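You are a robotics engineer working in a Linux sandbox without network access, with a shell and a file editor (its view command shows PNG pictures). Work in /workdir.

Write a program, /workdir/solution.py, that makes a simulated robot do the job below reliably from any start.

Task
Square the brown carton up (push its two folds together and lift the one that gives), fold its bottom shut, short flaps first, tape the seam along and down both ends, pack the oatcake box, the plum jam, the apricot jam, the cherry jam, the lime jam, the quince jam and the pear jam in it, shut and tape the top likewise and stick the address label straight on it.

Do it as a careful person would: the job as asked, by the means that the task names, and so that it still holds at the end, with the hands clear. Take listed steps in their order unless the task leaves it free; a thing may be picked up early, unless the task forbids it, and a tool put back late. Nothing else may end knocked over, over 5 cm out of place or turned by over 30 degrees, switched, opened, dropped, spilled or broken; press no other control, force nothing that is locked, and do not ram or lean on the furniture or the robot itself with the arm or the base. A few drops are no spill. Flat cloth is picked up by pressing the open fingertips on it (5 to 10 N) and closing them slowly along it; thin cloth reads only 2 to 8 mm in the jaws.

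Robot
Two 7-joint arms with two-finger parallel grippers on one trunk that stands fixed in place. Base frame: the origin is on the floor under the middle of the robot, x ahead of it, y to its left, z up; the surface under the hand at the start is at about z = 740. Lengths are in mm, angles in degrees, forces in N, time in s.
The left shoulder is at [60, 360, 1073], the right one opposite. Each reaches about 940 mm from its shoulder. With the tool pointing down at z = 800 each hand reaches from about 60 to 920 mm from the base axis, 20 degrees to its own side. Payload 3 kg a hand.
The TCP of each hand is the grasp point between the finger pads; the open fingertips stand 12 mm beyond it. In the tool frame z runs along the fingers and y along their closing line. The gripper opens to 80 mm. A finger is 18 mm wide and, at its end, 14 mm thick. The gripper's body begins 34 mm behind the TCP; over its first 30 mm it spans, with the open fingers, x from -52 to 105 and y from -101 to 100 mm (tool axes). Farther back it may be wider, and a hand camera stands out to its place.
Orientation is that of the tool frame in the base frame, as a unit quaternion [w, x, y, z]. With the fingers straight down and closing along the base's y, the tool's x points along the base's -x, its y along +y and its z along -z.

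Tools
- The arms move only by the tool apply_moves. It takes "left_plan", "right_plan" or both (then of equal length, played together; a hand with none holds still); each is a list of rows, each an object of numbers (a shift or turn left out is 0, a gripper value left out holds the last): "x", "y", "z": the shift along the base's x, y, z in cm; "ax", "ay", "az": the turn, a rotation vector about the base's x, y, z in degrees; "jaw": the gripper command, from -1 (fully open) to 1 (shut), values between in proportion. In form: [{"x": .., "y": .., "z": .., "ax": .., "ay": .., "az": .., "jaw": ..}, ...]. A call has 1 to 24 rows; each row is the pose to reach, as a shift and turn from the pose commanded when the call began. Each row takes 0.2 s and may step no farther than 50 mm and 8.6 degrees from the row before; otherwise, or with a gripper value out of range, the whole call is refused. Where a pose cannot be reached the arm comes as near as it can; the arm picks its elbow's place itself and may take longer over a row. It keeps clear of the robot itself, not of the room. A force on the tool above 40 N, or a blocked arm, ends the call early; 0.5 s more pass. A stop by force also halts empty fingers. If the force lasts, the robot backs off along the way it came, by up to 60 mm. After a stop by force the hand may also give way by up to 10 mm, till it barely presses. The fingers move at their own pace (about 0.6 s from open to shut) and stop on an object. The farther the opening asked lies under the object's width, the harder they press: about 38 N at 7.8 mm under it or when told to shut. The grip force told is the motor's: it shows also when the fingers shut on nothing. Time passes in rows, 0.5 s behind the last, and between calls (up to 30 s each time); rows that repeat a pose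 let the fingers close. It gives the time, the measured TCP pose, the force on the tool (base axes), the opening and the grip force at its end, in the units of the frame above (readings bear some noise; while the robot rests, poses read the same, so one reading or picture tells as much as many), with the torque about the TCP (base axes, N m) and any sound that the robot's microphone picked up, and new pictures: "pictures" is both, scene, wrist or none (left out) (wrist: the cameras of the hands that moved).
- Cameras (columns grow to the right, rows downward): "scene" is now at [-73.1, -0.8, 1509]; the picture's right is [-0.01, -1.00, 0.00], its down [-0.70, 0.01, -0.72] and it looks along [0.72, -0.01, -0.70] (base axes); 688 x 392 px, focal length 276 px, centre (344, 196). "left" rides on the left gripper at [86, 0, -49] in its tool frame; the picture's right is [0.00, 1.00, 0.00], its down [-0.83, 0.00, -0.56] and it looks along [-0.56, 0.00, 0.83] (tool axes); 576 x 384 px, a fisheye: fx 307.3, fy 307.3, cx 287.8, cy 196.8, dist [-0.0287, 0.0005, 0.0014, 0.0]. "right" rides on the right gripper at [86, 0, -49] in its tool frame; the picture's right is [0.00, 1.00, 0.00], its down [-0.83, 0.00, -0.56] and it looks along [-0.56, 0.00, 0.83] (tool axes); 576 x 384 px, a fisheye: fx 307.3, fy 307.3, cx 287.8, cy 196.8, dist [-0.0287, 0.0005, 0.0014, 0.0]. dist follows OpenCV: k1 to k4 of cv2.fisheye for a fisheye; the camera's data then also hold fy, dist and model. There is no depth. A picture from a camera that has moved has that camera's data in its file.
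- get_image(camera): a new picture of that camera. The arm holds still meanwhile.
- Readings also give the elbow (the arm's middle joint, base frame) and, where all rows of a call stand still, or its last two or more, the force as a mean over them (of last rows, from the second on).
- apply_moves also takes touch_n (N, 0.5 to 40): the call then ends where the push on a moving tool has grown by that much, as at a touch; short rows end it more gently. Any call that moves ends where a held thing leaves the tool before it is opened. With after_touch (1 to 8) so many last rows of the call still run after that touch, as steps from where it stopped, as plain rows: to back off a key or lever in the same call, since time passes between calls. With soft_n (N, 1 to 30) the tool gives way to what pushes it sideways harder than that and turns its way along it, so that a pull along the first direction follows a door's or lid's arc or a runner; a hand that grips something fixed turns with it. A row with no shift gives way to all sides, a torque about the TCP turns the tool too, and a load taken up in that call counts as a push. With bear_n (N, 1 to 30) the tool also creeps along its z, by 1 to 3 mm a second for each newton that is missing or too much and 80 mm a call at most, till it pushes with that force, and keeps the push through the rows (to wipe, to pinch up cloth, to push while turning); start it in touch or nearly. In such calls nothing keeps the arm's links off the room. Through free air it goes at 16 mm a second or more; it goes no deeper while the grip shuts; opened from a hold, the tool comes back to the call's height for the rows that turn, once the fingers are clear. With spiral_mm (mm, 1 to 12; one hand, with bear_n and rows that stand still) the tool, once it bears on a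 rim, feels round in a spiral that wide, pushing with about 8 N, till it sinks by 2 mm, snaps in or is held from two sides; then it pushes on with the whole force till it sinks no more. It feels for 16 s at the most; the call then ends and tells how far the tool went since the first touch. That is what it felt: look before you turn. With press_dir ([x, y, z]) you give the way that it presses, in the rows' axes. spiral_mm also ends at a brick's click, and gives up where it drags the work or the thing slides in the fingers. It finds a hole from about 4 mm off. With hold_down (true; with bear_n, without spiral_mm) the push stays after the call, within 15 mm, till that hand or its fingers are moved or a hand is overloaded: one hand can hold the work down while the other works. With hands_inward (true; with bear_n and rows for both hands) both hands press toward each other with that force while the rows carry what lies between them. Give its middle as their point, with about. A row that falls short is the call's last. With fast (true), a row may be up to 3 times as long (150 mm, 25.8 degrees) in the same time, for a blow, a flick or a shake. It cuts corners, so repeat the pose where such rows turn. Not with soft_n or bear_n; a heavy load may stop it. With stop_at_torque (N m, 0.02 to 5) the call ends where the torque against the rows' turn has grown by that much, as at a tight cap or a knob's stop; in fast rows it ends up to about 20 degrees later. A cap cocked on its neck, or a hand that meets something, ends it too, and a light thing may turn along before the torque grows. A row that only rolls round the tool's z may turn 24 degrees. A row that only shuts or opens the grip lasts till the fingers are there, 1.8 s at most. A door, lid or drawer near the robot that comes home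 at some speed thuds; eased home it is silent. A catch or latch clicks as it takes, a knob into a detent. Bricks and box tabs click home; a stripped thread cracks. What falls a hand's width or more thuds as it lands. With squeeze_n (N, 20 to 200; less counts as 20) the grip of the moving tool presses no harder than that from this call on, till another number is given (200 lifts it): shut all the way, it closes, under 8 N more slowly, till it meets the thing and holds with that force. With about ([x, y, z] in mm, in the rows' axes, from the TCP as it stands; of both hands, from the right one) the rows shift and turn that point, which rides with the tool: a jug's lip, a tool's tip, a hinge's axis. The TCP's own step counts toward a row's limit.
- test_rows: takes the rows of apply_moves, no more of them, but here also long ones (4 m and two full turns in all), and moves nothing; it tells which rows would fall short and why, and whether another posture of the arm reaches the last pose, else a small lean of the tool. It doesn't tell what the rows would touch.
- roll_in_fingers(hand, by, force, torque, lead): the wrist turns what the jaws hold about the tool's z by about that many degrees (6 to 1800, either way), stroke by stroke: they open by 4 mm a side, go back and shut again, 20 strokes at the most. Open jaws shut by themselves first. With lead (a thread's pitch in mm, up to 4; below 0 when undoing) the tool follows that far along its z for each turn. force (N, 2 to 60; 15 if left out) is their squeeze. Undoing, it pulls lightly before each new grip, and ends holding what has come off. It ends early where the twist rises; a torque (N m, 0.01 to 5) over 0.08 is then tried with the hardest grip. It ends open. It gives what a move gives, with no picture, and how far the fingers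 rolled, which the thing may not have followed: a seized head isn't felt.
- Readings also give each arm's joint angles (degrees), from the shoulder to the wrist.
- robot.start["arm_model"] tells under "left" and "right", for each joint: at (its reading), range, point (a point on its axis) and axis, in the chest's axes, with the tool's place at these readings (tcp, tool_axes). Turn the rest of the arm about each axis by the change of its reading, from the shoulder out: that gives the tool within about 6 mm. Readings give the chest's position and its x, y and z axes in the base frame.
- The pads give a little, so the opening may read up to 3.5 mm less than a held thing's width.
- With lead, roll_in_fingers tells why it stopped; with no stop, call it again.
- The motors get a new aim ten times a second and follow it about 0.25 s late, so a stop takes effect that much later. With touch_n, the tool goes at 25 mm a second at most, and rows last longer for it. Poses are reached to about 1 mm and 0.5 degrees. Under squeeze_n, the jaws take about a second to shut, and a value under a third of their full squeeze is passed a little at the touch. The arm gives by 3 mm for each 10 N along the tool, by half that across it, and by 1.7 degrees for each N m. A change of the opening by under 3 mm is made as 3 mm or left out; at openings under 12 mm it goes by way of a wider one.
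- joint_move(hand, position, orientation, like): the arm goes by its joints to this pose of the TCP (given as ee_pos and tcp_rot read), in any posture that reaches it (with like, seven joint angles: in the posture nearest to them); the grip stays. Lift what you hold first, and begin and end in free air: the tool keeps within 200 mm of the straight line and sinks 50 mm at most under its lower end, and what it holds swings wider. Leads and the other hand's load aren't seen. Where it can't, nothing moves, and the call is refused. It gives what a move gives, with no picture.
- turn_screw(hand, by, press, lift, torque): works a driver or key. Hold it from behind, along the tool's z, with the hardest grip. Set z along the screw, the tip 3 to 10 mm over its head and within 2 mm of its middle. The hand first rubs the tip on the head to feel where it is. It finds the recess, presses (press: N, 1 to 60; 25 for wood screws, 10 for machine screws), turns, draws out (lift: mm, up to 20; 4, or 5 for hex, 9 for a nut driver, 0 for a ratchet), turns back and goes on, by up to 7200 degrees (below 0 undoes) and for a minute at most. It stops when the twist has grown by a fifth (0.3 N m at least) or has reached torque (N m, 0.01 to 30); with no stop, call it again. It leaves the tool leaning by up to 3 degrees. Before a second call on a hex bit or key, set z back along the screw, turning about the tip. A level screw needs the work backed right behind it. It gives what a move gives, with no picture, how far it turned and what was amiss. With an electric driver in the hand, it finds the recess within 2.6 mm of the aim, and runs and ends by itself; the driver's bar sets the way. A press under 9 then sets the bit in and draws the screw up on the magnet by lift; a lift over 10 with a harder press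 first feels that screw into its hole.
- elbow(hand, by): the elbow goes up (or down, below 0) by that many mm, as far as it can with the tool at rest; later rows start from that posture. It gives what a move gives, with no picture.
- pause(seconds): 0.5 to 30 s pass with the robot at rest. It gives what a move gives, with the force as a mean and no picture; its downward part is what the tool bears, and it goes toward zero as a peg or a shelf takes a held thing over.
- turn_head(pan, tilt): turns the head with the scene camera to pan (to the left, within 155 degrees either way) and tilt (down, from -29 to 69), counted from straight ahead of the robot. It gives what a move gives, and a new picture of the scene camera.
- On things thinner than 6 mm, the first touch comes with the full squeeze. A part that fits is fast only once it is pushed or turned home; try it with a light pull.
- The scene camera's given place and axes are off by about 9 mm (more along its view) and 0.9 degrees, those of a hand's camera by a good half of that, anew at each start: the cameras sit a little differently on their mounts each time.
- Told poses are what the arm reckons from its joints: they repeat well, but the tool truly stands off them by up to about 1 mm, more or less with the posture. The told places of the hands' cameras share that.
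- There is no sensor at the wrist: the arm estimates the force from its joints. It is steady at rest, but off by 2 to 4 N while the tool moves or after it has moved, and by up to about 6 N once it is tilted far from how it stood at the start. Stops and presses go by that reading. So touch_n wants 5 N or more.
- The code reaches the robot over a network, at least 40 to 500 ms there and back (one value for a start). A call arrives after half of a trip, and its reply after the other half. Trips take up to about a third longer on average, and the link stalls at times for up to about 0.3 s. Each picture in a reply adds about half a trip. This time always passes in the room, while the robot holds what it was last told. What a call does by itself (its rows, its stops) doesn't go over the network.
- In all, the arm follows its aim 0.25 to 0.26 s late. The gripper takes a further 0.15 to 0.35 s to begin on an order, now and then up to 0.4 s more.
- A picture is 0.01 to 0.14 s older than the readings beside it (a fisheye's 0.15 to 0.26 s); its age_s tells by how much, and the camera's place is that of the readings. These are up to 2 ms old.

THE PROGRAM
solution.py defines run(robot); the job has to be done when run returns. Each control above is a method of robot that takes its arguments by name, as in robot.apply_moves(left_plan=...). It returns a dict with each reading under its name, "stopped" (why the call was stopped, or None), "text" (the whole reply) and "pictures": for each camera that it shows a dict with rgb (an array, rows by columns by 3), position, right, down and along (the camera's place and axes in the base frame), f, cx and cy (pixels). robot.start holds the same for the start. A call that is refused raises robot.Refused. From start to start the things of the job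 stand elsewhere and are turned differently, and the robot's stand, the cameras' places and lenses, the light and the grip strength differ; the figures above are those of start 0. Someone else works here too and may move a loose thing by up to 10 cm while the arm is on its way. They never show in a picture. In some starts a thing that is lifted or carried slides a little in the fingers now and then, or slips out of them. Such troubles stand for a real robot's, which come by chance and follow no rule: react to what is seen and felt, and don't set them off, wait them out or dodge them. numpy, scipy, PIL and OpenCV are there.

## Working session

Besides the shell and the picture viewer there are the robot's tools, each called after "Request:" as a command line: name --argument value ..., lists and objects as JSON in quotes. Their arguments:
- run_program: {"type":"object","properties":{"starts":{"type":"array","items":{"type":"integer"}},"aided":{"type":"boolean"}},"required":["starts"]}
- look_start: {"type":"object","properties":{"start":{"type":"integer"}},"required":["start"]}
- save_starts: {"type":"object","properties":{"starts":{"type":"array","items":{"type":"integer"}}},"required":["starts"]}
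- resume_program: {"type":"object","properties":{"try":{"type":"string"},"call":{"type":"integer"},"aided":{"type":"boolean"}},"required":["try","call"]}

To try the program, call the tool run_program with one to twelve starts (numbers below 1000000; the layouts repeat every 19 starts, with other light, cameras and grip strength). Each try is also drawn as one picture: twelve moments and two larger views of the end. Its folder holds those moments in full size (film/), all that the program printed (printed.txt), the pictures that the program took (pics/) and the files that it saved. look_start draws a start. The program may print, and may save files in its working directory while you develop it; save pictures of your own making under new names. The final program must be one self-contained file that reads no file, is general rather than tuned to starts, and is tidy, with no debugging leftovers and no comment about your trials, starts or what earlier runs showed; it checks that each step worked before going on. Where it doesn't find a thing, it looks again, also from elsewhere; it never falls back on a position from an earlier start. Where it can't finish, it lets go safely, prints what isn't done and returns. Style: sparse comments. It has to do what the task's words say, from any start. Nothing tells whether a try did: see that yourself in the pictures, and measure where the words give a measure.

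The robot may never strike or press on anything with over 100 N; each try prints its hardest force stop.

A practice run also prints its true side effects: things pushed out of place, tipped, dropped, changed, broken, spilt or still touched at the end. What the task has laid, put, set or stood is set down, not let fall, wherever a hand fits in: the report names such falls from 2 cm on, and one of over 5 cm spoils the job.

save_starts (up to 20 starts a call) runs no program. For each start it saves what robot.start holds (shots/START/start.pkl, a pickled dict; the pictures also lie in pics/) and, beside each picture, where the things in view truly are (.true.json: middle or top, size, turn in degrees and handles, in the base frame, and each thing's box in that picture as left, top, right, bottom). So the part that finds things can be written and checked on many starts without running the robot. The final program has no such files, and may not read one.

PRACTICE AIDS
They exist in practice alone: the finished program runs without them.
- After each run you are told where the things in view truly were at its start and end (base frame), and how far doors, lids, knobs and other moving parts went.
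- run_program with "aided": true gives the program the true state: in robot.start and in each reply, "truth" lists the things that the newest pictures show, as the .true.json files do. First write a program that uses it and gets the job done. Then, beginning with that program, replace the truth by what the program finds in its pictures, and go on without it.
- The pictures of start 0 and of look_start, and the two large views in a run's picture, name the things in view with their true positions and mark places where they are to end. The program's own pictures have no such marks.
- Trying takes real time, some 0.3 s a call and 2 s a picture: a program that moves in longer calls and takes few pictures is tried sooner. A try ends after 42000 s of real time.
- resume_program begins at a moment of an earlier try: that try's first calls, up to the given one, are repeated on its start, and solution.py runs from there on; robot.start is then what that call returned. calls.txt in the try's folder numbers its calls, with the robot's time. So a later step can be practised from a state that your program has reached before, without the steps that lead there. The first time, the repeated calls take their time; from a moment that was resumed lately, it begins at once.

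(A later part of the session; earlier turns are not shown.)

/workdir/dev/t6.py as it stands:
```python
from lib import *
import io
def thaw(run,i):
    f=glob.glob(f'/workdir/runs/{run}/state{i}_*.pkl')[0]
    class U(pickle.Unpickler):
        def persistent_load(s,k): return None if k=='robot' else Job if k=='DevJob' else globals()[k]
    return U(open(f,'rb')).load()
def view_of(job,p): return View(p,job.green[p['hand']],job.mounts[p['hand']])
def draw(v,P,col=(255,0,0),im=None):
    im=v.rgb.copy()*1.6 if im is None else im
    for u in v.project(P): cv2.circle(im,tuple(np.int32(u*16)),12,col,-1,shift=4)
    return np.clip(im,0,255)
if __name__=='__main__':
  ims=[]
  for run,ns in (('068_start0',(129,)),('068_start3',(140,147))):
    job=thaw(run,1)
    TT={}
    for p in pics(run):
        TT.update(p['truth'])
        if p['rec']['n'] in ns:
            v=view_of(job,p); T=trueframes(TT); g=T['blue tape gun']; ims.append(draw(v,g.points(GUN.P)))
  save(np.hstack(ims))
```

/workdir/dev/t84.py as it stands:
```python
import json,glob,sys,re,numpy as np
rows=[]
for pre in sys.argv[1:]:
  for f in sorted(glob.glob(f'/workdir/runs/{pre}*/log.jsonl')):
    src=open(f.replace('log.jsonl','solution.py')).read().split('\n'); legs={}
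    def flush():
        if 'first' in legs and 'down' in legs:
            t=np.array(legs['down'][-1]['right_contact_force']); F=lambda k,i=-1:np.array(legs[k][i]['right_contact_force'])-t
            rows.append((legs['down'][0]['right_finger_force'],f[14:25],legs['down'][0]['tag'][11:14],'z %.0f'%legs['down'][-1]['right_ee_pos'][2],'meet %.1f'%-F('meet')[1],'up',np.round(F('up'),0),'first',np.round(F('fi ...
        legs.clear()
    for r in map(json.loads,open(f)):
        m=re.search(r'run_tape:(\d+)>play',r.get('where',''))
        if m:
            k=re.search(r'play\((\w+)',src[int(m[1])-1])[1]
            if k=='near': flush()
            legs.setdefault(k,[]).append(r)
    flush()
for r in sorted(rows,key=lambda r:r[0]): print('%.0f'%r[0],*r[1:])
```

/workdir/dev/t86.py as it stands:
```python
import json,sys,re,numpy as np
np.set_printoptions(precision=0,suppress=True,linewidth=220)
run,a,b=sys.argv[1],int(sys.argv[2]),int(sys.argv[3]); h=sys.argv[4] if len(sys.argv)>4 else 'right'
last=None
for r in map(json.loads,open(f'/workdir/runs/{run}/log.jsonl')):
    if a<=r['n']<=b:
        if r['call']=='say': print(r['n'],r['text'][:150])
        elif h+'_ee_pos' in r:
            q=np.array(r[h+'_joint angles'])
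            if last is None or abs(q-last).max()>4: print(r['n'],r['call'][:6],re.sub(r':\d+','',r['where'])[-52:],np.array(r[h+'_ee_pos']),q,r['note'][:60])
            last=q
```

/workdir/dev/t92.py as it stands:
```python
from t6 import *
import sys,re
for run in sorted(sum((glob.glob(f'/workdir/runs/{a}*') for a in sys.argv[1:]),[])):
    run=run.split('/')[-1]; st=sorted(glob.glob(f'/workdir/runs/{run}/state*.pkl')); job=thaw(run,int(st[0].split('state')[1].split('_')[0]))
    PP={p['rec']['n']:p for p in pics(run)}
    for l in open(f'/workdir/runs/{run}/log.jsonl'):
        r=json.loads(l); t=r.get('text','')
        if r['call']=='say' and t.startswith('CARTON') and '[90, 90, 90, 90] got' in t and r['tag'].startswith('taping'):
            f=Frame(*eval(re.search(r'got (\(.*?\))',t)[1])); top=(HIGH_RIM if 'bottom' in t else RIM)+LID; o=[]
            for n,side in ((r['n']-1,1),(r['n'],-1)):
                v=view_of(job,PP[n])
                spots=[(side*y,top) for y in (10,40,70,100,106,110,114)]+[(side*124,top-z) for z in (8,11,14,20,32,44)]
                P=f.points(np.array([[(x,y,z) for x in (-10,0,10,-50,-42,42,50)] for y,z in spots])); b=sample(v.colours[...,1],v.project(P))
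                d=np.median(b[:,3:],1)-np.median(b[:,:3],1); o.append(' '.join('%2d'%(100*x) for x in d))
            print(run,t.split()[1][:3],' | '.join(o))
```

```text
truly, at the end (base frame, mm): brown carton middle [704.0, -43.0, 792.0], turned -100.0 degrees; address label middle [663.0, -35.0, 845.0], turned 170.0 degrees; brown carton right top flap middle [604.0, -105.0, 839.0], turned to 89.8 degrees (shut 90.0, open 0.0); brown carton right wall middle [597.0, -147.0, 792.0], turned to 89.8 degrees (shut 90.0, open 0.0); brown carton back top flap middle [575.0, -20.0, 843.0], turned to 90.1 degrees (shut 90.0, open 0.0); brown carton front top flap middle [661.0, -35.0, 843.0], turned to 90.0 degrees (shut 90.0, open 0.0); brown carton back wall middle [533.0, -12.0, 792.0], turned to 90.2 degrees (shut 90.0, open 0.0); brown carton left top flap middle [632.0, 50.0, 839.0], turned to 89.8 degrees (shut 90.0, open 0.0); brown carton left wall middle [640.0, 93.0, 792.0], turned to 89.8 degrees (shut 90.0, open 0.0); blue tape gun middle [831.0, -281.0, 769.0], turned 13.0 degrees; label feeder middle [901.0, 373.0, 777.0], turned -98.0 degrees
truly, parts that move: brown carton left wall turns from 90 (shut) to 0 (open) degrees: 2 at the start, 2 to 134.9 on the way, 89.8 at the end; brown carton left bottom flap turns from 90 (shut) to 0 (open) degrees: 0 at the start, 0 to 101.3 on the way, 89.7 at the end; brown carton left top flap turns from 90 (shut) to 0 (open) degrees: 0 at the start, -112.7 to 101.5 on the way, 89.8 at the end; brown carton back bottom flap turns from 90 (shut) to 0 (open) degrees: 0 at the start, 0 to 90.2 on the way, 90 at the end; brown carton front bottom flap turns from 90 (shut) to 0 (open) degrees: 0 at the start, 0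 to 90.3 on the way, 90 at the end; brown carton front top flap turns from 90 (shut) to 0 (open) degrees: 0 at the start, -42.2 to 90 on the way, 90 at the end; brown carton back wall turns from 90 (shut) to 0 (open) degrees: 178 at the start, 45.1 to 178 on the way, 90.2 at the end; brown carton right bottom flap turns from 90 (shut) to 0 (open) degrees: -0 at the start, -0 to 101 on the way, 89.7 at the end
done 562 1315

start 90: the program ran to its end; ended at 1348 s after 545 calls; force stops 1, the hardest at 48 N; side effects: none; picture: runs/115_start90/film.png
truly, at the start (base frame, mm): brown carton middle [688.0, 121.0, 742.0], turned -92.0 degrees; oatcake box middle [723.0, 428.0, 770.0], turned -12.0 degrees; brown carton inside top [643.0, 123.0, 828.0], turned -92.0 degrees; plum jam middle [598.0, 420.0, 772.0], turned 108.0 degrees; apricot jam middle [602.0, 526.0, 772.0], turned -135.0 degrees; cherry jam middle [663.0, 308.0, 772.0], turned -134.0 degrees; lime jam middle [613.0, -225.0, 772.0], turned 7.0 degrees; quince jam middle [582.0, -362.0, 772.0], turned -105.0 degrees; pear jam middle [702.0, -201.0, 772.0], turned -88.0 degrees; address label middle [865.0, 324.0, 815.0], turned -95.0 degrees; brown carton left bottom flap middle [599.0, 160.0, 749.0], turned to 0.0 degrees (shut 90.0, open 0.0); brown carton front bottom flap middle [594.0, 125.0, 742.0], turned to 0.0 degrees (shut 90.0, open 0.0); brown carton left wall middle [689.0, 156.0, 749.0], turned to 2.0 degrees (shut 90.0, open 0.0); brown carton back bottom flap middle [587.0, -45.0, 752.0], turned to 0.0 degrees (shut 90.0, open 0.0); brown carton left top flap middle [779.0, 152.0, 749.0], turned to 0.0 degrees (shut 90.0, open 0.0); brown carton front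 top flap middle [782.0, 117.0, 742.0], turned to 0.0 degrees (shut 90.0, open 0.0)
truly, at the end (base frame, mm): brown carton middle [708.0, -44.0, 792.0], turned -100.0 degrees; address label middle [667.0, -35.0, 845.0], turned 170.0 degrees; brown carton right top flap middle [609.0, -107.0, 839.0], turned to 89.8 degrees (shut 90.0, open 0.0); brown carton right wall middle [602.0, -150.0, 792.0], turned to 89.9 degrees (shut 90.0, open 0.0); brown carton back top flap middle [580.0, -22.0, 843.0], turned to 90.1 degrees (shut 90.0, open 0.0); brown carton front top flap middle [666.0, -37.0, 843.0], turned to 90.1 degrees (shut 90.0, open 0.0); brown carton back wall middle [537.0, -15.0, 792.0], turned to 90.1 degrees (shut 90.0, open 0.0); brown carton left wall middle [643.0, 90.0, 792.0], turned to 89.9 degrees (shut 90.0, open 0.0); brown carton left top flap middle [636.0, 48.0, 839.0], turned to 89.8 degrees (shut 90.0, open 0.0); blue tape gun middle [854.0, -296.0, 769.0], turned 5.0 degrees; label feeder middle [891.0, 322.0, 777.0], turned -95.0 degrees
truly, parts that move: brown carton left bottom flap turns from 90 (shut) to 0 (open) degrees: 0 at the start, 0 to 101.7 on the way, 89.7 at the end; brown carton front bottom flap turns from 90 (shut) to 0 (open) degrees: 0 at the start, 0 to 90.3 on the way, 90 at the end; brown carton left wall turns from 90 (shut) to 0 (open) degrees: 2 at the start, 2 to 134.9 on the way, 89.9 at the end; brown carton back bottom flap turns from 90 (shut) to 0 (open) degrees: 0 at the start, 0 to 90.3 on the way, 90 at the end; brown carton left top flap turns from 90 (shut) to 0 (open) degrees: 0 at the start, -112.1 to 102.1 on the way, 89.8 at the end; brown carton front top flap turns from 90 (shut) to 0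 (open) degrees: 0 at the start, -41.9 to 90.2 on the way, 90.1 at the end; brown carton back wall turns from 90 (shut) to 0 (open) degrees: 178 at the start, 45.1 to 178 on the way, 90.1 at the end; brown carton right bottom flap turns from 90 (shut) to 0 (open) degrees: -0 at the start, -0 to 100.8 on the way, 89.8 at the end
done 545 1386

start 92: the program ran to its end; ended at 1240 s after 511 calls; force stops 0; side effects: none; picture: runs/115_start92/film.png
truly, at the start (base frame, mm): oatcake box middle [676.0, 333.0, 770.0], turned -53.0 degrees; brown carton inside top [675.0, 70.0, 828.0], turned -90.0 degrees; plum jam middle [680.0, 443.0, 772.0], turned 55.0 degrees; apricot jam middle [567.0, 257.0, 772.0], turned 54.0 degrees; cherry jam middle [910.0, 162.0, 772.0], turned 176.0 degrees; lime jam middle [558.0, -276.0, 772.0], turned -160.0 degrees; quince jam middle [556.0, -380.0, 772.0], turned -180.0 degrees; pear jam middle [618.0, -466.0, 772.0], turned 157.0 degrees; address label middle [845.0, 295.0, 815.0], turned -90.0 degrees; brown carton back bottom flap middle [626.0, -100.0, 752.0], turned to 0.0 degrees (shut 90.0, open 0.0); brown carton left bottom flap middle [630.0, 105.0, 749.0], turned to 0.0 degrees (shut 90.0, open 0.0); brown carton front bottom flap middle [626.0, 70.0, 742.0], turned to 0.0 degrees (shut 90.0, open 0.0); brown carton back wall middle [720.0, -100.0, 752.0], turned to 178.0 degrees (shut 90.0, open 0.0); brown carton left wall middle [720.0, 105.0, 749.0], turned to 2.0 degrees (shut 90.0, open 0.0); brown carton back top flap middle [814.0, -100.0, 752.0], turned to 0.0 degrees (shut 90.0, open 0.0); brown carton left top flap middle [810.0, 105.0, 749.0], turned to 0.0 degrees (shut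 90.0, open 0.0)
truly, at the end (base frame, mm): brown carton middle [704.0, -42.0, 792.0], turned -100.0 degrees; address label middle [661.0, -38.0, 845.0], turned 170.0 degrees; brown carton right top flap middle [604.0, -104.0, 839.0], turned to 89.9 degrees (shut 90.0, open 0.0); brown carton right wall middle [597.0, -147.0, 792.0], turned to 89.9 degrees (shut 90.0, open 0.0); brown carton left top flap middle [632.0, 51.0, 839.0], turned to 89.9 degrees (shut 90.0, open 0.0); brown carton left wall middle [640.0, 93.0, 792.0], turned to 89.9 degrees (shut 90.0, open 0.0); brown carton back top flap middle [575.0, -19.0, 843.0], turned to 90.2 degrees (shut 90.0, open 0.0); brown carton front top flap middle [661.0, -34.0, 843.0], turned to 90.2 degrees (shut 90.0, open 0.0); brown carton back wall middle [533.0, -11.0, 792.0], turned to 90.1 degrees (shut 90.0, open 0.0); blue tape gun middle [832.0, -370.0, 769.0], turned 11.0 degrees; label feeder middle [871.0, 295.0, 777.0], turned -90.0 degrees
truly, parts that move: brown carton back bottom flap turns from 90 (shut) to 0 (open) degrees: 0 at the start, 0 to 90.3 on the way, 90 at the end; brown carton left bottom flap turns from 90 (shut) to 0 (open) degrees: 0 at the start, 0 to 102.1 on the way, 89.7 at the end; brown carton front bottom flap turns from 90 (shut) to 0 (open) degrees: 0 at the start, 0 to 90.3 on the way, 90 at the end; brown carton back wall turns from 90 (shut) to 0 (open) degrees: 178 at the start, 45.1 to 178 on the way, 90.1 at the end; brown carton left wall turns from 90 (shut) to 0 (open) degrees: 2 at the start, 2 to 134.9 on the way, 89.9 at the end; brown carton back top flap turns from 90 (shut) to 0 (open) degrees: 0 at the start, -39.1 to 90.3 on the way, 90.2 at the end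; brown carton left top flap turns from 90 (shut) to 0 (open) degrees: 0 at the start, -111.2 to 101.7 on the way, 89.9 at the end; brown carton right bottom flap turns from 90 (shut) to 0 (open) degrees: -0 at the start, -0 to 100.7 on the way, 89.8 at the end
done 511 1308

start 93: the program ran to its end; ended at 1203 s after 512 calls; force stops 1, the hardest at 40 N; side effects: none; picture: runs/115_start93/film.png
truly, at the start (base frame, mm): brown carton middle [673.0, 122.0, 742.0], turned -85.0 degrees; oatcake box middle [713.0, 482.0, 770.0], turned 71.0 degrees; brown carton inside top [629.0, 118.0, 828.0], turned -85.0 degrees; plum jam middle [614.0, 305.0, 772.0], turned -117.0 degrees; apricot jam middle [632.0, 418.0, 772.0], turned -79.0 degrees; cherry jam middle [704.0, 311.0, 772.0], turned 168.0 degrees; lime jam middle [598.0, -223.0, 772.0], turned 133.0 degrees; quince jam middle [613.0, -435.0, 772.0], turned -84.0 degrees; pear jam middle [715.0, -196.0, 772.0], turned -101.0 degrees; address label middle [908.0, 235.0, 815.0], turned -86.0 degrees; brown carton back bottom flap middle [595.0, -55.0, 752.0], turned to 0.0 degrees (shut 90.0, open 0.0); brown carton back wall middle [688.0, -47.0, 752.0], turned to 178.0 degrees (shut 90.0, open 0.0); brown carton left bottom flap middle [581.0, 149.0, 749.0], turned to 0.0 degrees (shut 90.0, open 0.0); brown carton left wall middle [670.0, 157.0, 749.0], turned to 2.0 degrees (shut 90.0, open 0.0); brown carton front bottom flap middle [580.0, 114.0, 742.0], turned to 0.0 degrees (shut 90.0, open 0.0); brown carton back top flap middle [782.0, -39.0, 752.0], turned to 0.0 degrees (shut 90.0, open 0.0)
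truly, at the end (base frame, mm): brown carton middle [710.0, -47.0, 792.0], turned -100.0 degrees; address label middle [670.0, -40.0, 845.0], turned 170.0 degrees; brown carton right top flap middle [611.0, -109.0, 839.0], turned to 89.9 degrees (shut 90.0, open 0.0); brown carton right wall middle [603.0, -152.0, 792.0], turned to 89.8 degrees (shut 90.0, open 0.0); brown carton back top flap middle [581.0, -24.0, 843.0], turned to 90.1 degrees (shut 90.0, open 0.0); brown carton front top flap middle [668.0, -39.0, 843.0], turned to 90.1 degrees (shut 90.0, open 0.0); brown carton back wall middle [539.0, -17.0, 792.0], turned to 90.2 degrees (shut 90.0, open 0.0); brown carton left wall middle [646.0, 88.0, 792.0], turned to 89.8 degrees (shut 90.0, open 0.0); brown carton left top flap middle [638.0, 46.0, 839.0], turned to 89.9 degrees (shut 90.0, open 0.0); blue tape gun middle [832.0, -362.0, 769.0], turned 27.0 degrees
truly, parts that move: brown carton back bottom flap turns from 90 (shut) to 0 (open) degrees: 0 at the start, 0 to 90 on the way, 90 at the end; brown carton back wall turns from 90 (shut) to 0 (open) degrees: 178 at the start, 45 to 178 on the way, 90.2 at the end; brown carton left bottom flap turns from 90 (shut) to 0 (open) degrees: 0 at the start, 0 to 101.2 on the way, 89.7 at the end; brown carton left wall turns from 90 (shut) to 0 (open) degrees: 2 at the start, 2 to 135 on the way, 89.8 at the end; brown carton front bottom flap turns from 90 (shut) to 0 (open) degrees: 0 at the start, 0 to 90 on the way, 90 at the end; brown carton back top flap turns from 90 (shut) to 0 (open) degrees: 0 at the start, -39.1 to 90.3 on the way, 90.1 at the end; brown carton left top flap turns from 90 (shut) to 0 (open) degrees: 0 at the start, -111.2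 to 101.5 on the way, 89.9 at the end; brown carton right bottom flap turns from 90 (shut) to 0 (open) degrees: -0 at the start, -0 to 100.2 on the way, 89.7 at the end
done 512 1284

start 94: the program ran to its end; ended at 1209 s after 528 calls; force stops 0; side effects: none; picture: runs/115_start94/film.png
truly, at the start (base frame, mm): brown carton middle [709.0, 76.0, 742.0], turned -82.0 degrees; oatcake box middle [593.0, 426.0, 770.0], turned 117.0 degrees; brown carton inside top [665.0, 70.0, 828.0], turned -82.0 degrees; plum jam middle [741.0, 314.0, 772.0], turned 152.0 degrees; apricot jam middle [816.0, 455.0, 772.0], turned 134.0 degrees; cherry jam middle [610.0, 269.0, 772.0], turned -159.0 degrees; lime jam middle [604.0, -282.0, 772.0], turned -90.0 degrees; quince jam middle [587.0, -358.0, 772.0], turned -133.0 degrees; pear jam middle [683.0, -286.0, 772.0], turned -107.0 degrees; address label middle [849.0, 312.0, 815.0], turned -93.0 degrees; brown carton back bottom flap middle [640.0, -105.0, 752.0], turned to 0.0 degrees (shut 90.0, open 0.0); brown carton back wall middle [733.0, -92.0, 752.0], turned to 178.0 degrees (shut 90.0, open 0.0); brown carton left bottom flap middle [616.0, 99.0, 749.0], turned to 0.0 degrees (shut 90.0, open 0.0); brown carton back top flap middle [826.0, -79.0, 752.0], turned to 0.0 degrees (shut 90.0, open 0.0); brown carton left wall middle [705.0, 111.0, 749.0], turned to 2.0 degrees (shut 90.0, open 0.0); brown carton front bottom flap middle [617.0, 63.0, 742.0], turned to 0.0 degrees (shut 90.0, open 0.0)
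truly, at the end (base frame, mm): brown carton middle [704.0, -40.0, 792.0], turned -100.0 degrees; address label middle [660.0, -52.0, 845.0], turned 170.0 degrees; brown carton right top flap middle [605.0, -103.0, 839.0], turned to 89.8 degrees (shut 90.0, open 0.0); brown carton right wall middle [597.0, -145.0, 792.0], turned to 89.9 degrees (shut 90.0, open 0.0); brown carton left top flap middle [632.0, 52.0, 839.0], turned to 89.8 degrees (shut 90.0, open 0.0); brown carton left wall middle [639.0, 95.0, 792.0], turned to 89.9 degrees (shut 90.0, open 0.0); brown carton back top flap middle [575.0, -18.0, 843.0], turned to 90.0 degrees (shut 90.0, open 0.0); brown carton front top flap middle [661.0, -33.0, 843.0], turned to 90.1 degrees (shut 90.0, open 0.0); brown carton back wall middle [533.0, -10.0, 792.0], turned to 90.1 degrees (shut 90.0, open 0.0); blue tape gun middle [819.0, -425.0, 769.0], turned 9.0 degrees; label feeder middle [875.0, 310.0, 777.0], turned -93.0 degrees
truly, parts that move: brown carton back bottom flap turns from 90 (shut) to 0 (open) degrees: 0 at the start, 0 to 90.3 on the way, 90 at the end; brown carton back wall turns from 90 (shut) to 0 (open) degrees: 178 at the start, 45 to 178 on the way, 90.1 at the end; brown carton left bottom flap turns from 90 (shut) to 0 (open) degrees: 0 at the start, 0 to 101.8 on the way, 89.7 at the end; brown carton back top flap turns from 90 (shut) to 0 (open) degrees: 0 at the start, -39.9 to 90.1 on the way, 90 at the end; brown carton left wall turns from 90 (shut) to 0 (open) degrees: 2 at the start, 2 to 135 on the way, 89.9 at the end; brown carton front bottom flap turns from 90 (shut) to 0 (open) degrees: 0 at the start, 0 to 90.3 on the way, 90 at the end; brown carton left top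 flap turns from 90 (shut) to 0 (open) degrees: 0 at the start, -112 to 101.6 on the way, 89.8 at the end; brown carton front top flap turns from 90 (shut) to 0 (open) degrees: 0 at the start, -42.3 to 90.1 on the way, 90.1 at the end
done 528 1301

start 102: the program ran to its end; ended at 1371 s after 545 calls; force stops 0; side effects: none; picture: runs/115_start102/film.png
truly, at the start (base frame, mm): oatcake box middle [751.0, 294.0, 770.0], turned 87.0 degrees; brown carton inside top [661.0, 62.0, 828.0], turned -92.0 degrees; plum jam middle [617.0, 341.0, 772.0], turned 11.0 degrees; apricot jam middle [612.0, 468.0, 772.0], turned 172.0 degrees; cherry jam middle [640.0, 241.0, 772.0], turned 33.0 degrees; lime jam middle [604.0, -287.0, 772.0], turned -53.0 degrees; quince jam middle [634.0, -403.0, 772.0], turned 3.0 degrees; pear jam middle [792.0, -257.0, 772.0], turned -75.0 degrees; address label middle [892.0, 294.0, 815.0], turned -61.0 degrees; brown carton back bottom flap middle [607.0, -106.0, 752.0], turned to 0.0 degrees (shut 90.0, open 0.0); brown carton back wall middle [701.0, -109.0, 752.0], turned to 178.0 degrees (shut 90.0, open 0.0); brown carton front bottom flap middle [612.0, 64.0, 742.0], turned to 0.0 degrees (shut 90.0, open 0.0); brown carton back top flap middle [794.0, -112.0, 752.0], turned to 0.0 degrees (shut 90.0, open 0.0); brown carton left bottom flap middle [617.0, 99.0, 749.0], turned to 0.0 degrees (shut 90.0, open 0.0); brown carton left wall middle [707.0, 96.0, 749.0], turned to 2.0 degrees (shut 90.0, open 0.0); brown carton front top flap middle [800.0, 58.0, 742.0], turned to 0.0 degrees (shut 90.0, open 0.0)
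truly, at the end (base frame, mm): brown carton middle [708.0, -45.0, 792.0], turned -100.0 degrees; address label middle [668.0, -34.0, 845.0], turned 169.0 degrees; brown carton right top flap middle [609.0, -107.0, 839.0], turned to 89.9 degrees (shut 90.0, open 0.0); brown carton right wall middle [601.0, -150.0, 792.0], turned to 89.9 degrees (shut 90.0, open 0.0); brown carton left top flap middle [637.0, 48.0, 839.0], turned to 89.9 degrees (shut 90.0, open 0.0); brown carton left wall middle [644.0, 90.0, 792.0], turned to 89.9 degrees (shut 90.0, open 0.0); brown carton front top flap middle [666.0, -38.0, 843.0], turned to 90.2 degrees (shut 90.0, open 0.0); brown carton back top flap middle [580.0, -22.0, 843.0], turned to 90.2 degrees (shut 90.0, open 0.0); brown carton back wall middle [537.0, -15.0, 792.0], turned to 90.1 degrees (shut 90.0, open 0.0); blue tape gun middle [879.0, -380.0, 769.0], turned -7.0 degrees; label feeder middle [914.0, 307.0, 777.0], turned -61.0 degrees
truly, parts that move: brown carton back bottom flap turns from 90 (shut) to 0 (open) degrees: 0 at the start, 0 to 90.3 on the way, 90 at the end; brown carton back wall turns from 90 (shut) to 0 (open) degrees: 178 at the start, 45.2 to 178 on the way, 90.1 at the end; brown carton front bottom flap turns from 90 (shut) to 0 (open) degrees: 0 at the start, 0 to 90.3 on the way, 90 at the end; brown carton back top flap turns from 90 (shut) to 0 (open) degrees: 0 at the start, -39.9 to 90.3 on the way, 90.2 at the end; brown carton left bottom flap turns from 90 (shut) to 0 (open) degrees: 0 at the start, 0 to 100.9 on the way, 89.7 at the end; brown carton left wall turns from 90 (shut) to 0 (open) degrees: 2 at the start, 2 to 134.8 on the way, 89.9 at the end; brown carton front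 top flap turns from 90 (shut) to 0 (open) degrees: 0 at the start, -42 to 90.2 on the way, 90.2 at the end; brown carton left top flap turns from 90 (shut) to 0 (open) degrees: 0 at the start, -112.2 to 101.6 on the way, 89.9 at the end
done 545 1413

start 103: the program ran to its end; ended at 1305 s after 582 calls; force stops 0; side effects: none; picture: runs/115_start103/film.png
truly, at the start (base frame, mm): oatcake box middle [715.0, 450.0, 770.0], turned -6.0 degrees; brown carton inside top [675.0, 170.0, 828.0], turned -90.0 degrees; plum jam middle [703.0, 516.0, 772.0], turned -88.0 degrees; apricot jam middle [584.0, 451.0, 772.0], turned 2.0 degrees; cherry jam middle [720.0, 356.0, 772.0], turned -169.0 degrees; lime jam middle [598.0, -366.0, 772.0], turned -56.0 degrees; quince jam middle [588.0, -277.0, 772.0], turned -42.0 degrees; pear jam middle [690.0, -187.0, 772.0], turned -75.0 degrees; address label middle [845.0, 395.0, 815.0], turned -90.0 degrees; brown carton back wall middle [720.0, 0.0, 752.0], turned to 178.0 degrees (shut 90.0, open 0.0); brown carton back bottom flap middle [626.0, 0.0, 752.0], turned to 0.0 degrees (shut 90.0, open 0.0); brown carton back top flap middle [814.0, 0.0, 752.0], turned to 0.0 degrees (shut 90.0, open 0.0); brown carton front bottom flap middle [626.0, 170.0, 742.0], turned to 0.0 degrees (shut 90.0, open 0.0); brown carton left wall middle [720.0, 205.0, 749.0], turned to 2.0 degrees (shut 90.0, open 0.0); brown carton front top flap middle [814.0, 170.0, 742.0], turned to 0.0 degrees (shut 90.0, open 0.0); blue tape gun middle [834.0, -271.0, 769.0], turned 10.0 degrees
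truly, at the end (base frame, mm): brown carton middle [709.0, -45.0, 792.0], turned -100.0 degrees; address label middle [667.0, -43.0, 845.0], turned 171.0 degrees; brown carton right top flap middle [609.0, -107.0, 839.0], turned to 89.9 degrees (shut 90.0, open 0.0); brown carton right wall middle [602.0, -149.0, 792.0], turned to 89.8 degrees (shut 90.0, open 0.0); brown carton back top flap middle [580.0, -22.0, 843.0], turned to 90.2 degrees (shut 90.0, open 0.0); brown carton front top flap middle [666.0, -37.0, 843.0], turned to 90.2 degrees (shut 90.0, open 0.0); brown carton back wall middle [538.0, -14.0, 792.0], turned to 90.2 degrees (shut 90.0, open 0.0); brown carton left top flap middle [637.0, 48.0, 839.0], turned to 89.9 degrees (shut 90.0, open 0.0); brown carton left wall middle [645.0, 90.0, 792.0], turned to 89.8 degrees (shut 90.0, open 0.0); blue tape gun middle [834.0, -272.0, 769.0], turned 10.0 degrees; label feeder middle [871.0, 395.0, 777.0], turned -90.0 degrees
truly, parts that move: brown carton back wall turns from 90 (shut) to 0 (open) degrees: 178 at the start, 45.3 to 178 on the way, 90.2 at the end; brown carton back bottom flap turns from 90 (shut) to 0 (open) degrees: 0 at the start, 0 to 90.1 on the way, 90 at the end; brown carton back top flap turns from 90 (shut) to 0 (open) degrees: 0 at the start, -38.7 to 90.3 on the way, 90.2 at the end; brown carton front bottom flap turns from 90 (shut) to 0 (open) degrees: 0 at the start, 0 to 90.3 on the way, 90 at the end; brown carton left wall turns from 90 (shut) to 0 (open) degrees: 2 at the start, 2 to 134.7 on the way, 89.8 at the end; brown carton front top flap turns from 90 (shut) to 0 (open) degrees: 0 at the start, -42.2 to 90.2 on the way, 90.2 at the end; brown carton left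 bottom flap turns from 90 (shut) to 0 (open) degrees: 0 at the start, 0 to 101.4 on the way, 89.7 at the end; brown carton left top flap turns from 90 (shut) to 0 (open) degrees: 0 at the start, -112.2 to 101.7 on the way, 89.9 at the end
done 582 1378

start 106: the program ran to its end; ended at 1526 s after 659 calls; force stops 0; side effects: none; picture: runs/115_start106/film.png
truly, at the start (base frame, mm): oatcake box middle [666.0, 417.0, 770.0], turned -14.0 degrees; brown carton inside top [665.0, 195.0, 828.0], turned -93.0 degrees; plum jam middle [776.0, 540.0, 772.0], turned 118.0 degrees; apricot jam middle [664.0, 530.0, 772.0], turned -15.0 degrees; cherry jam middle [787.0, 362.0, 772.0], turned 86.0 degrees; lime jam middle [650.0, -210.0, 772.0], turned -99.0 degrees; quince jam middle [644.0, -322.0, 772.0], turned -120.0 degrees; pear jam middle [732.0, -204.0, 772.0], turned -72.0 degrees; address label middle [931.0, 382.0, 815.0], turned -84.0 degrees; brown carton back bottom flap middle [607.0, 28.0, 752.0], turned to 0.0 degrees (shut 90.0, open 0.0); brown carton back wall middle [700.0, 23.0, 752.0], turned to 178.0 degrees (shut 90.0, open 0.0); brown carton left bottom flap middle [622.0, 232.0, 749.0], turned to 0.0 degrees (shut 90.0, open 0.0); brown carton front bottom flap middle [616.0, 197.0, 742.0], turned to 0.0 degrees (shut 90.0, open 0.0); brown carton back top flap middle [794.0, 18.0, 752.0], turned to 0.0 degrees (shut 90.0, open 0.0); brown carton left wall middle [711.0, 227.0, 749.0], turned to 2.0 degrees (shut 90.0, open 0.0)
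truly, at the end (base frame, mm): brown carton middle [760.0, -50.0, 792.0], turned -97.0 degrees; address label middle [719.0, -49.0, 845.0], turned 173.0 degrees; brown carton right top flap middle [664.0, -118.0, 839.0], turned to 89.9 degrees (shut 90.0, open 0.0); brown carton right wall middle [659.0, -161.0, 792.0], turned to 89.9 degrees (shut 90.0, open 0.0); brown carton back top flap middle [630.0, -35.0, 843.0], turned to 90.2 degrees (shut 90.0, open 0.0); brown carton front top flap middle [717.0, -45.0, 843.0], turned to 90.2 degrees (shut 90.0, open 0.0); brown carton back wall middle [587.0, -30.0, 792.0], turned to 90.1 degrees (shut 90.0, open 0.0); brown carton left top flap middle [682.0, 38.0, 839.0], turned to 89.9 degrees (shut 90.0, open 0.0); brown carton left wall middle [687.0, 81.0, 792.0], turned to 89.9 degrees (shut 90.0, open 0.0); blue tape gun middle [923.0, -302.0, 769.0], turned 22.0 degrees; label feeder middle [956.0, 385.0, 777.0], turned -84.0 degrees
truly, parts that move: brown carton back bottom flap turns from 90 (shut) to 0 (open) degrees: 0 at the start, 0 to 90.1 on the way, 90 at the end; brown carton back wall turns from 90 (shut) to 0 (open) degrees: 178 at the start, 45 to 178 on the way, 90.1 at the end; brown carton left bottom flap turns from 90 (shut) to 0 (open) degrees: 0 at the start, 0 to 101.3 on the way, 89.7 at the end; brown carton front bottom flap turns from 90 (shut) to 0 (open) degrees: 0 at the start, 0 to 90.1 on the way, 90 at the end; brown carton back top flap turns from 90 (shut) to 0 (open) degrees: 0 at the start, -38.7 to 90.3 on the way, 90.2 at the end; brown carton left wall turns from 90 (shut) to 0 (open) degrees: 2 at the start, 2 to 135 on the way, 89.9 at the end; brown carton left top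 flap turns from 90 (shut) to 0 (open) degrees: 0 at the start, -111.7 to 101.4 on the way, 89.9 at the end; brown carton right bottom flap turns from 90 (shut) to 0 (open) degrees: -0 at the start, -0 to 100.5 on the way, 89.7 at the end
done 659 1609

start 110: the program ran to its end; ended at 1200 s after 520 calls; force stops 0; side effects: none; picture: runs/115_start110/film.png
truly, at the start (base frame, mm): brown carton middle [695.0, 106.0, 742.0], turned -78.0 degrees; oatcake box middle [783.0, 423.0, 770.0], turned 158.0 degrees; brown carton inside top [652.0, 97.0, 828.0], turned -78.0 degrees; plum jam middle [661.0, 293.0, 772.0], turned 42.0 degrees; apricot jam middle [663.0, 401.0, 772.0], turned 167.0 degrees; cherry jam middle [781.0, 303.0, 772.0], turned -119.0 degrees; lime jam middle [650.0, -226.0, 772.0], turned 106.0 degrees; quince jam middle [674.0, -336.0, 772.0], turned 67.0 degrees; pear jam middle [736.0, -227.0, 772.0], turned -77.0 degrees; address label middle [941.0, 284.0, 815.0], turned -77.0 degrees; brown carton back bottom flap middle [638.0, -79.0, 752.0], turned to 0.0 degrees (shut 90.0, open 0.0); brown carton back wall middle [730.0, -60.0, 752.0], turned to 178.0 degrees (shut 90.0, open 0.0); brown carton back top flap middle [822.0, -41.0, 752.0], turned to 0.0 degrees (shut 90.0, open 0.0); brown carton left bottom flap middle [600.0, 122.0, 749.0], turned to 0.0 degrees (shut 90.0, open 0.0); brown carton front bottom flap middle [603.0, 87.0, 742.0], turned to 0.0 degrees (shut 90.0, open 0.0)
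truly, at the end (base frame, mm): brown carton middle [762.0, -78.0, 792.0], turned -100.0 degrees; address label middle [723.0, -71.0, 845.0], turned 171.0 degrees; brown carton right top flap middle [663.0, -140.0, 839.0], turned to 89.7 degrees (shut 90.0, open 0.0); brown carton right wall middle [655.0, -182.0, 792.0], turned to 89.9 degrees (shut 90.0, open 0.0); brown carton front top flap middle [720.0, -70.0, 843.0], turned to 90.0 degrees (shut 90.0, open 0.0); brown carton back top flap middle [634.0, -55.0, 843.0], turned to 90.0 degrees (shut 90.0, open 0.0); brown carton back wall middle [591.0, -47.0, 792.0], turned to 90.1 degrees (shut 90.0, open 0.0); brown carton left top flap middle [691.0, 15.0, 839.0], turned to 89.7 degrees (shut 90.0, open 0.0); blue tape gun middle [909.0, -329.0, 769.0], turned 13.0 degrees; brown carton left wall middle [699.0, 57.0, 792.0], turned to 89.9 degrees (shut 90.0, open 0.0)
truly, parts that move: brown carton back bottom flap turns from 90 (shut) to 0 (open) degrees: 0 at the start, 0 to 90.1 on the way, 90 at the end; brown carton back wall turns from 90 (shut) to 0 (open) degrees: 178 at the start, 45 to 178 on the way, 90.1 at the end; brown carton back top flap turns from 90 (shut) to 0 (open) degrees: 0 at the start, -40.5 to 90.1 on the way, 90 at the end; brown carton left bottom flap turns from 90 (shut) to 0 (open) degrees: 0 at the start, 0 to 101.2 on the way, 89.7 at the end; brown carton front bottom flap turns from 90 (shut) to 0 (open) degrees: 0 at the start, 0 to 90.1 on the way, 90 at the end; brown carton left wall turns from 90 (shut) to 0 (open) degrees: 2 at the start, 2 to 135 on the way, 89.9 at the end; brown carton left top flap turns from 90 (shut) to 0 (open) degrees: 0 at the start, -111.3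 to 101.4 on the way, 89.7 at the end; brown carton front top flap turns from 90 (shut) to 0 (open) degrees: 0 at the start, -41.3 to 90 on the way, 90 at the end
FAIL 11 sticking the label on 518 stick_label:1907>travel:783>set_out:798>require:31 Trouble('no safe way for the arm')
```

```bash
cd /workdir/dev; python3 t86.py 115_start110 495 520 left; python3 lg.py 115_start110 512 520 | cut -c1-200; for s in 90 93; do python3 lg.py 115_start$s "passed its limit" | cut -c1-260; done; grep -h "leant\|leaned" ../runs/115*/log.jsonl | python3 -c "
import sys,json
for l in sys.stdin:
    r=json.loads(l); print(r['n'],r['where'][-60:],r['note'][:150])"; python3 t92.py 115 | cut -c1-110; python3 t84.py 115
```

```text
495 apply_ stick_label>peel_label>play [860. 263. 846.] [ 14.  54. -14.  82. -64.   6.  -5.] 
497 REFIND label True  moved 1.7 err [ 1.  -3.   0.2]
498 apply_ stick_label>peel_label>play [904. 273. 835.] [  6.  62.  -4.  68. -56.  12. -20.] 
500 apply_ stick_label>peel_label>play [894. 270. 845.] [  8.  59.  -6.  72. -57.  11. -17.] 
501 apply_ stick_label>peel_label>play [864. 264. 964.] [  6.  41.  -1.  87. -54.  15. -23.] 
503 REFIND label False  moved 0.0 err [51.4 -2.3  0.2]
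505 apply_ stick_label>lay_label>begin>travel>play [722. -67. 996.] [ -16.   68.   69.   75.  -20.   52. -157.] 
507 apply_ stick_label>lay_label>play [728. -33. 876.] [ -18.   77.   65.   77.  -24.   46. -163.] 
511 apply_ stick_label>lay_label>play [734.   5. 869.] [ -22.   77.   65.   79.  -24.   47. -166.] 
512 apply_ stick_label>lay_label>play [738.  31. 936.] [ -27.   71.   69.   81.  -22.   52. -164.] 
514 apply_ stick_label>find_stuck_label>inspect>travel>play [ 720.  184. 1031.] [-27.  34.  48.  90. -12.  64. -78.] 
517 CARTON top 2 guess (677.7, -62.3, -9.7) [90, 90, 90, 90] got (676.1, -62.1, -10.8) [109, 118, 84, 84] 0.76 true (677.0, -62.5, -10.4) [90, 90, 90, 90]
518 apply_ stick_label>travel>set_out>draw_back>travel>play [ 560.  300. 1080.] [-35. -10.  40. 126.   8.  62.   1.] 
518 FAIL stick_label:1907>travel:783>set_out:798>require:31 Trouble('no safe way for the arm')
512 apply stick_label:1902>lay_label:1895>play:239 l[738 31 936]F[0 0 0]w12 r[716 -101 860]F[-7 0 12]w30 
513 apply stick_label:1902>lay_label:1896>play:239 l[739 30 935]F[1 1 1]w12 r[692 -234 990]F[0 0 -1]w30 
514 apply inspect:1353>travel:785>play:239 l[720 184 1031]F[0 1 0]w80 r[635 -308 1030]F[-2 2 -1]w80 
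515 pause inspect:1354>look:1261>rest:259 l[720 184 1030]F[0 1 0]w80 r[635 -308 1030]F[-2 2 -1]w80 
516 get_i find_stuck_label:1916>inspect:1354>look:1262  
517 get_i find_stuck_label:1916>inspect:1354>look:1262  
517 CARTON top 2 guess (677.7, -62.3, -9.7) [90, 90, 90, 90] got (676.1, -62.1, -10.8) [109, 118, 84, 84] 0.76 true (677.0, -62.5, -10.4) [90, 90, 90, 90] [89.9]
518 apply draw_back:807>travel:785>play:239 l[560 300 1080]F[2 2 0]w80 r[636 -308 1030]F[-2 0 0]w80 
518 FAIL stick_label:1907>travel:783>set_out:798>require:31 Trouble('no safe way for the arm')
519 get_i   
520 get_i   
401 shut:1747>perform:1665>play:239 row 9 (left hand): passed its limit at 48 N 
475 peel_label:1874>grip:273>play:239 row 2 (left hand): passed its limit at 40 N 
115_start102 bot 37 37 39 42 45 46 44 59 60 56 54 55 55 | 35 39 43 43 44 47 49 52 49 51 48 51 53
115_start102 top 45 46 44 45 44 45 45 37 36 36 39 38 33 | 45 45 45 43 43 42 46 38 38 36 38 37 35
115_start103 bot 37 37 39 41 42 43 45 56 55 56 54 55 54 | 34 35 38 42 41 40 45 45 55 45 51 56 51
115_start103 top 46 46 45 44 46 46 47 41 40 40 38 36 33 | 40 44 45 43 44 45 42 34 42 40 33 36 39
115_start106 bot 37 42 41 46 47 47 49 65 66 61 60 57 66 | 36 40 41 45 45 47 50 55 48 43 49 53 57
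115_start106 top 48 49 49 48 50 50 54 42 43 38 42 39 38 | 45 47 49 47 46 44 46  1 -2  0  0 -1 29
115_start106 top 47 48 48 48 46 48 49 48 42 41 41 39 39 | 44 48 44 48 44 42 48 43 43 37 39 36 33
115_start110 bot 34 34 38 41 40 42 42 63 56 60 55 53 50 | 36 38 42 44 45 46 45 50 48 47 48 47 46
115_start110 top 44 45 45 47 45 44 45 42 39 37 37 35 33 | 45 47 46 44 44 45 46 42 43 40 39 38 37
115_start85 bot 36 38 36 45 45 44 50 57 67 62 62 56 57 | 37 40 45 45 46 46 50 58 56 58 58 56 59
115_start85 top 51 48 50 51 53 53 50 61 51 59 54 55 47 | 47 51 48 48 48 47 51 47 50 49 44 44 43
115_start86 bot 34 37 40 42 45 46 43 51 54 52 52 51 52 | 35 38 41 43 43 43 46 45 51 48 46 46 51
115_start86 top 45 46 46 47 46 46 49 42 38 36 42 41 40 | 45 46 46 46 45 45 47 41 41 40 38 38 39
115_start88 bot 36 40 41 43 46 45 49 54 54 55 50 53 57 | 41 42 47 46 50 49 53 70 55 57 78 57 60
115_start88 top 49 49 50 46 49 49 49 44 45 44 40 40 43 | 49 51 51 53 54 51 56 55 58 57 45 49 40
115_start89 bot 33 36 39 41 42 43 45 59 58 53 56 55 60 | 33 35 39 41 41 42 45 45 43 44 45 43 44
115_start89 top 45 45 47 46 47 47 48 41 41 40 39 37 38 | 44 45 44 43 42 43 45 38 38 34 35 37 36
115_start90 bot 35 40 40 44 44 45 49 60 58 55 57 57 56 | 36 39 43 44 45 47 52 54 60 65 53 55 62
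115_start90 top 47 46 48 46 44 48 49 43 39 41 40 36 38 | 43 48 49 47 46 47 49 38 43 48 45 34 42
115_start92 bot 35 38 40 43 43 44 46 55 54 53 53 52 54 | 35 37 41 43 43 45 46 49 52 46 48 52 55
115_start92 top 44 46 44 46 44 44 44 38 36 37 37 36 33 | 43 46 47 47 45 45 46 43 41 41 39 42 37
115_start93 bot 36 39 38 40 45 47 46 63 56 56 53 50 55 | 37 42 40 44 44 45 47 50 65 45 58 43 57
115_start93 top 46 45 48 43 48 46 50 45 38 38 45 42 36 | 48 45 43 47 42 46 46 42 44 39 47 42 41
115_start94 bot 37 38 40 44 43 44 48 57 55 54 53 53 55 | 33 36 42 43 47 46 47 41 48 48 53 48 54
115_start94 top 45 46 46 45 44 44 46 40 41 40 39 35 38 | 44 46 44 43 42 44 45 37 36 40 32 39 41
22 115_start10 bot z 974 meet 5.9 up [-1.  1.  8.] first [-2.  0.  8.] w 22.2 dz 3.0
22 115_start10 top z 901 meet 6.4 up [ 3. -1.  8.] first [ 4. -2. 10.] w 22.2 dz 2.3
22 115_start10 top z 902 meet 6.0 up [-1. -1.  8.] first [ 1. -4. 10.] w 22.2 dz 3.0
25 115_start94 top z 892 meet 7.2 up [-0. -0.  7.] first [-0. -2.  7.] w 22.0 dz 2.6
26 115_start94 bot z 978 meet 5.2 up [-1.  0.  8.] first [ 0. -1.  6.] w 22.0 dz 2.6
28 115_start85 bot z 986 meet 8.6 up [-0. -3.  6.] first [-1. -4.  9.] w 22.1 dz 2.4
28 115_start85 top z 902 meet 7.4 up [-0. -2.  9.] first [-1. -3.  8.] w 22.1 dz 2.7
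32 115_start90 bot z 1000 meet 5.4 up [-1. -2.  4.] first [ 0. -1.  8.] w 22.0 dz 1.3
32 115_start90 top z 914 meet 7.7 up [-0. -2.  2.] first [ 0. -3.  9.] w 22.0 dz 1.5
35 115_start11 bot z 1004 meet 6.9 up [ 0.  0. -1.] first [ 2. -1.  6.] w 22.0 dz 0.2
35 115_start11 top z 921 meet 7.8 up [ 1. -2.  1.] first [ 0. -2.  8.] w 22.0 dz 0.5
37 115_start92 bot z 1004 meet 6.6 up [ 1. -0.  4.] first [-1. -1.  9.] w 22.1 dz 1.9
37 115_start92 top z 920 meet 7.4 up [-1. -1.  8.] first [ 0. -0.  7.] w 22.1 dz 2.3
38 115_start88 top z 919 meet 9.7 up [-1. -3.  5.] first [-2. -2.  8.] w 22.0 dz 1.9
38 115_start88 bot z 1004 meet 8.0 up [-0. -1.  5.] first [ 0. -1.  9.] w 22.0 dz 1.9
38 115_start10 top z 920 meet 9.5 up [ 1. -2.  7.] first [ 0. -2. 10.] w 22.0 dz 2.3
39 115_start10 bot z 1004 meet 6.9 up [ 1. -1.  8.] first [ 0. -2.  9.] w 22.0 dz 2.4
41 115_start86 top z 920 meet 8.3 up [ 1. -2.  1.] first [ 1. -2. 10.] w 22.0 dz 2.2
41 115_start93 top z 920 meet 7.2 up [2. 0. 5.] first [ 1. -1.  9.] w 22.0 dz 1.7
41 115_start89 top z 920 meet 7.3 up [-0. -0.  0.] first [ 1. -0.  8.] w 21.9 dz 1.5
41 115_start89 bot z 1004 meet 7.1 up [-1. -2.  6.] first [-1. -1.  8.] w 21.9 dz 2.3
41 115_start93 bot z 1004 meet 7.5 up [ 0. -3.  4.] first [-0. -3.  9.] w 22.0 dz 2.0
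41 115_start86 bot z 1004 meet 4.2 up [ 2.  0. -0.] first [ 2. -1.  9.] w 22.0 dz 0.7
43 115_start10 top z 920 meet 5.5 up [-1.  1.  1.] first [-2. -0.  9.] w 21.8 dz 1.4
43 115_start10 bot z 1004 meet 9.5 up [ 1. -1.  2.] first [-0.  0.  6.] w 21.8 dz 1.3
```

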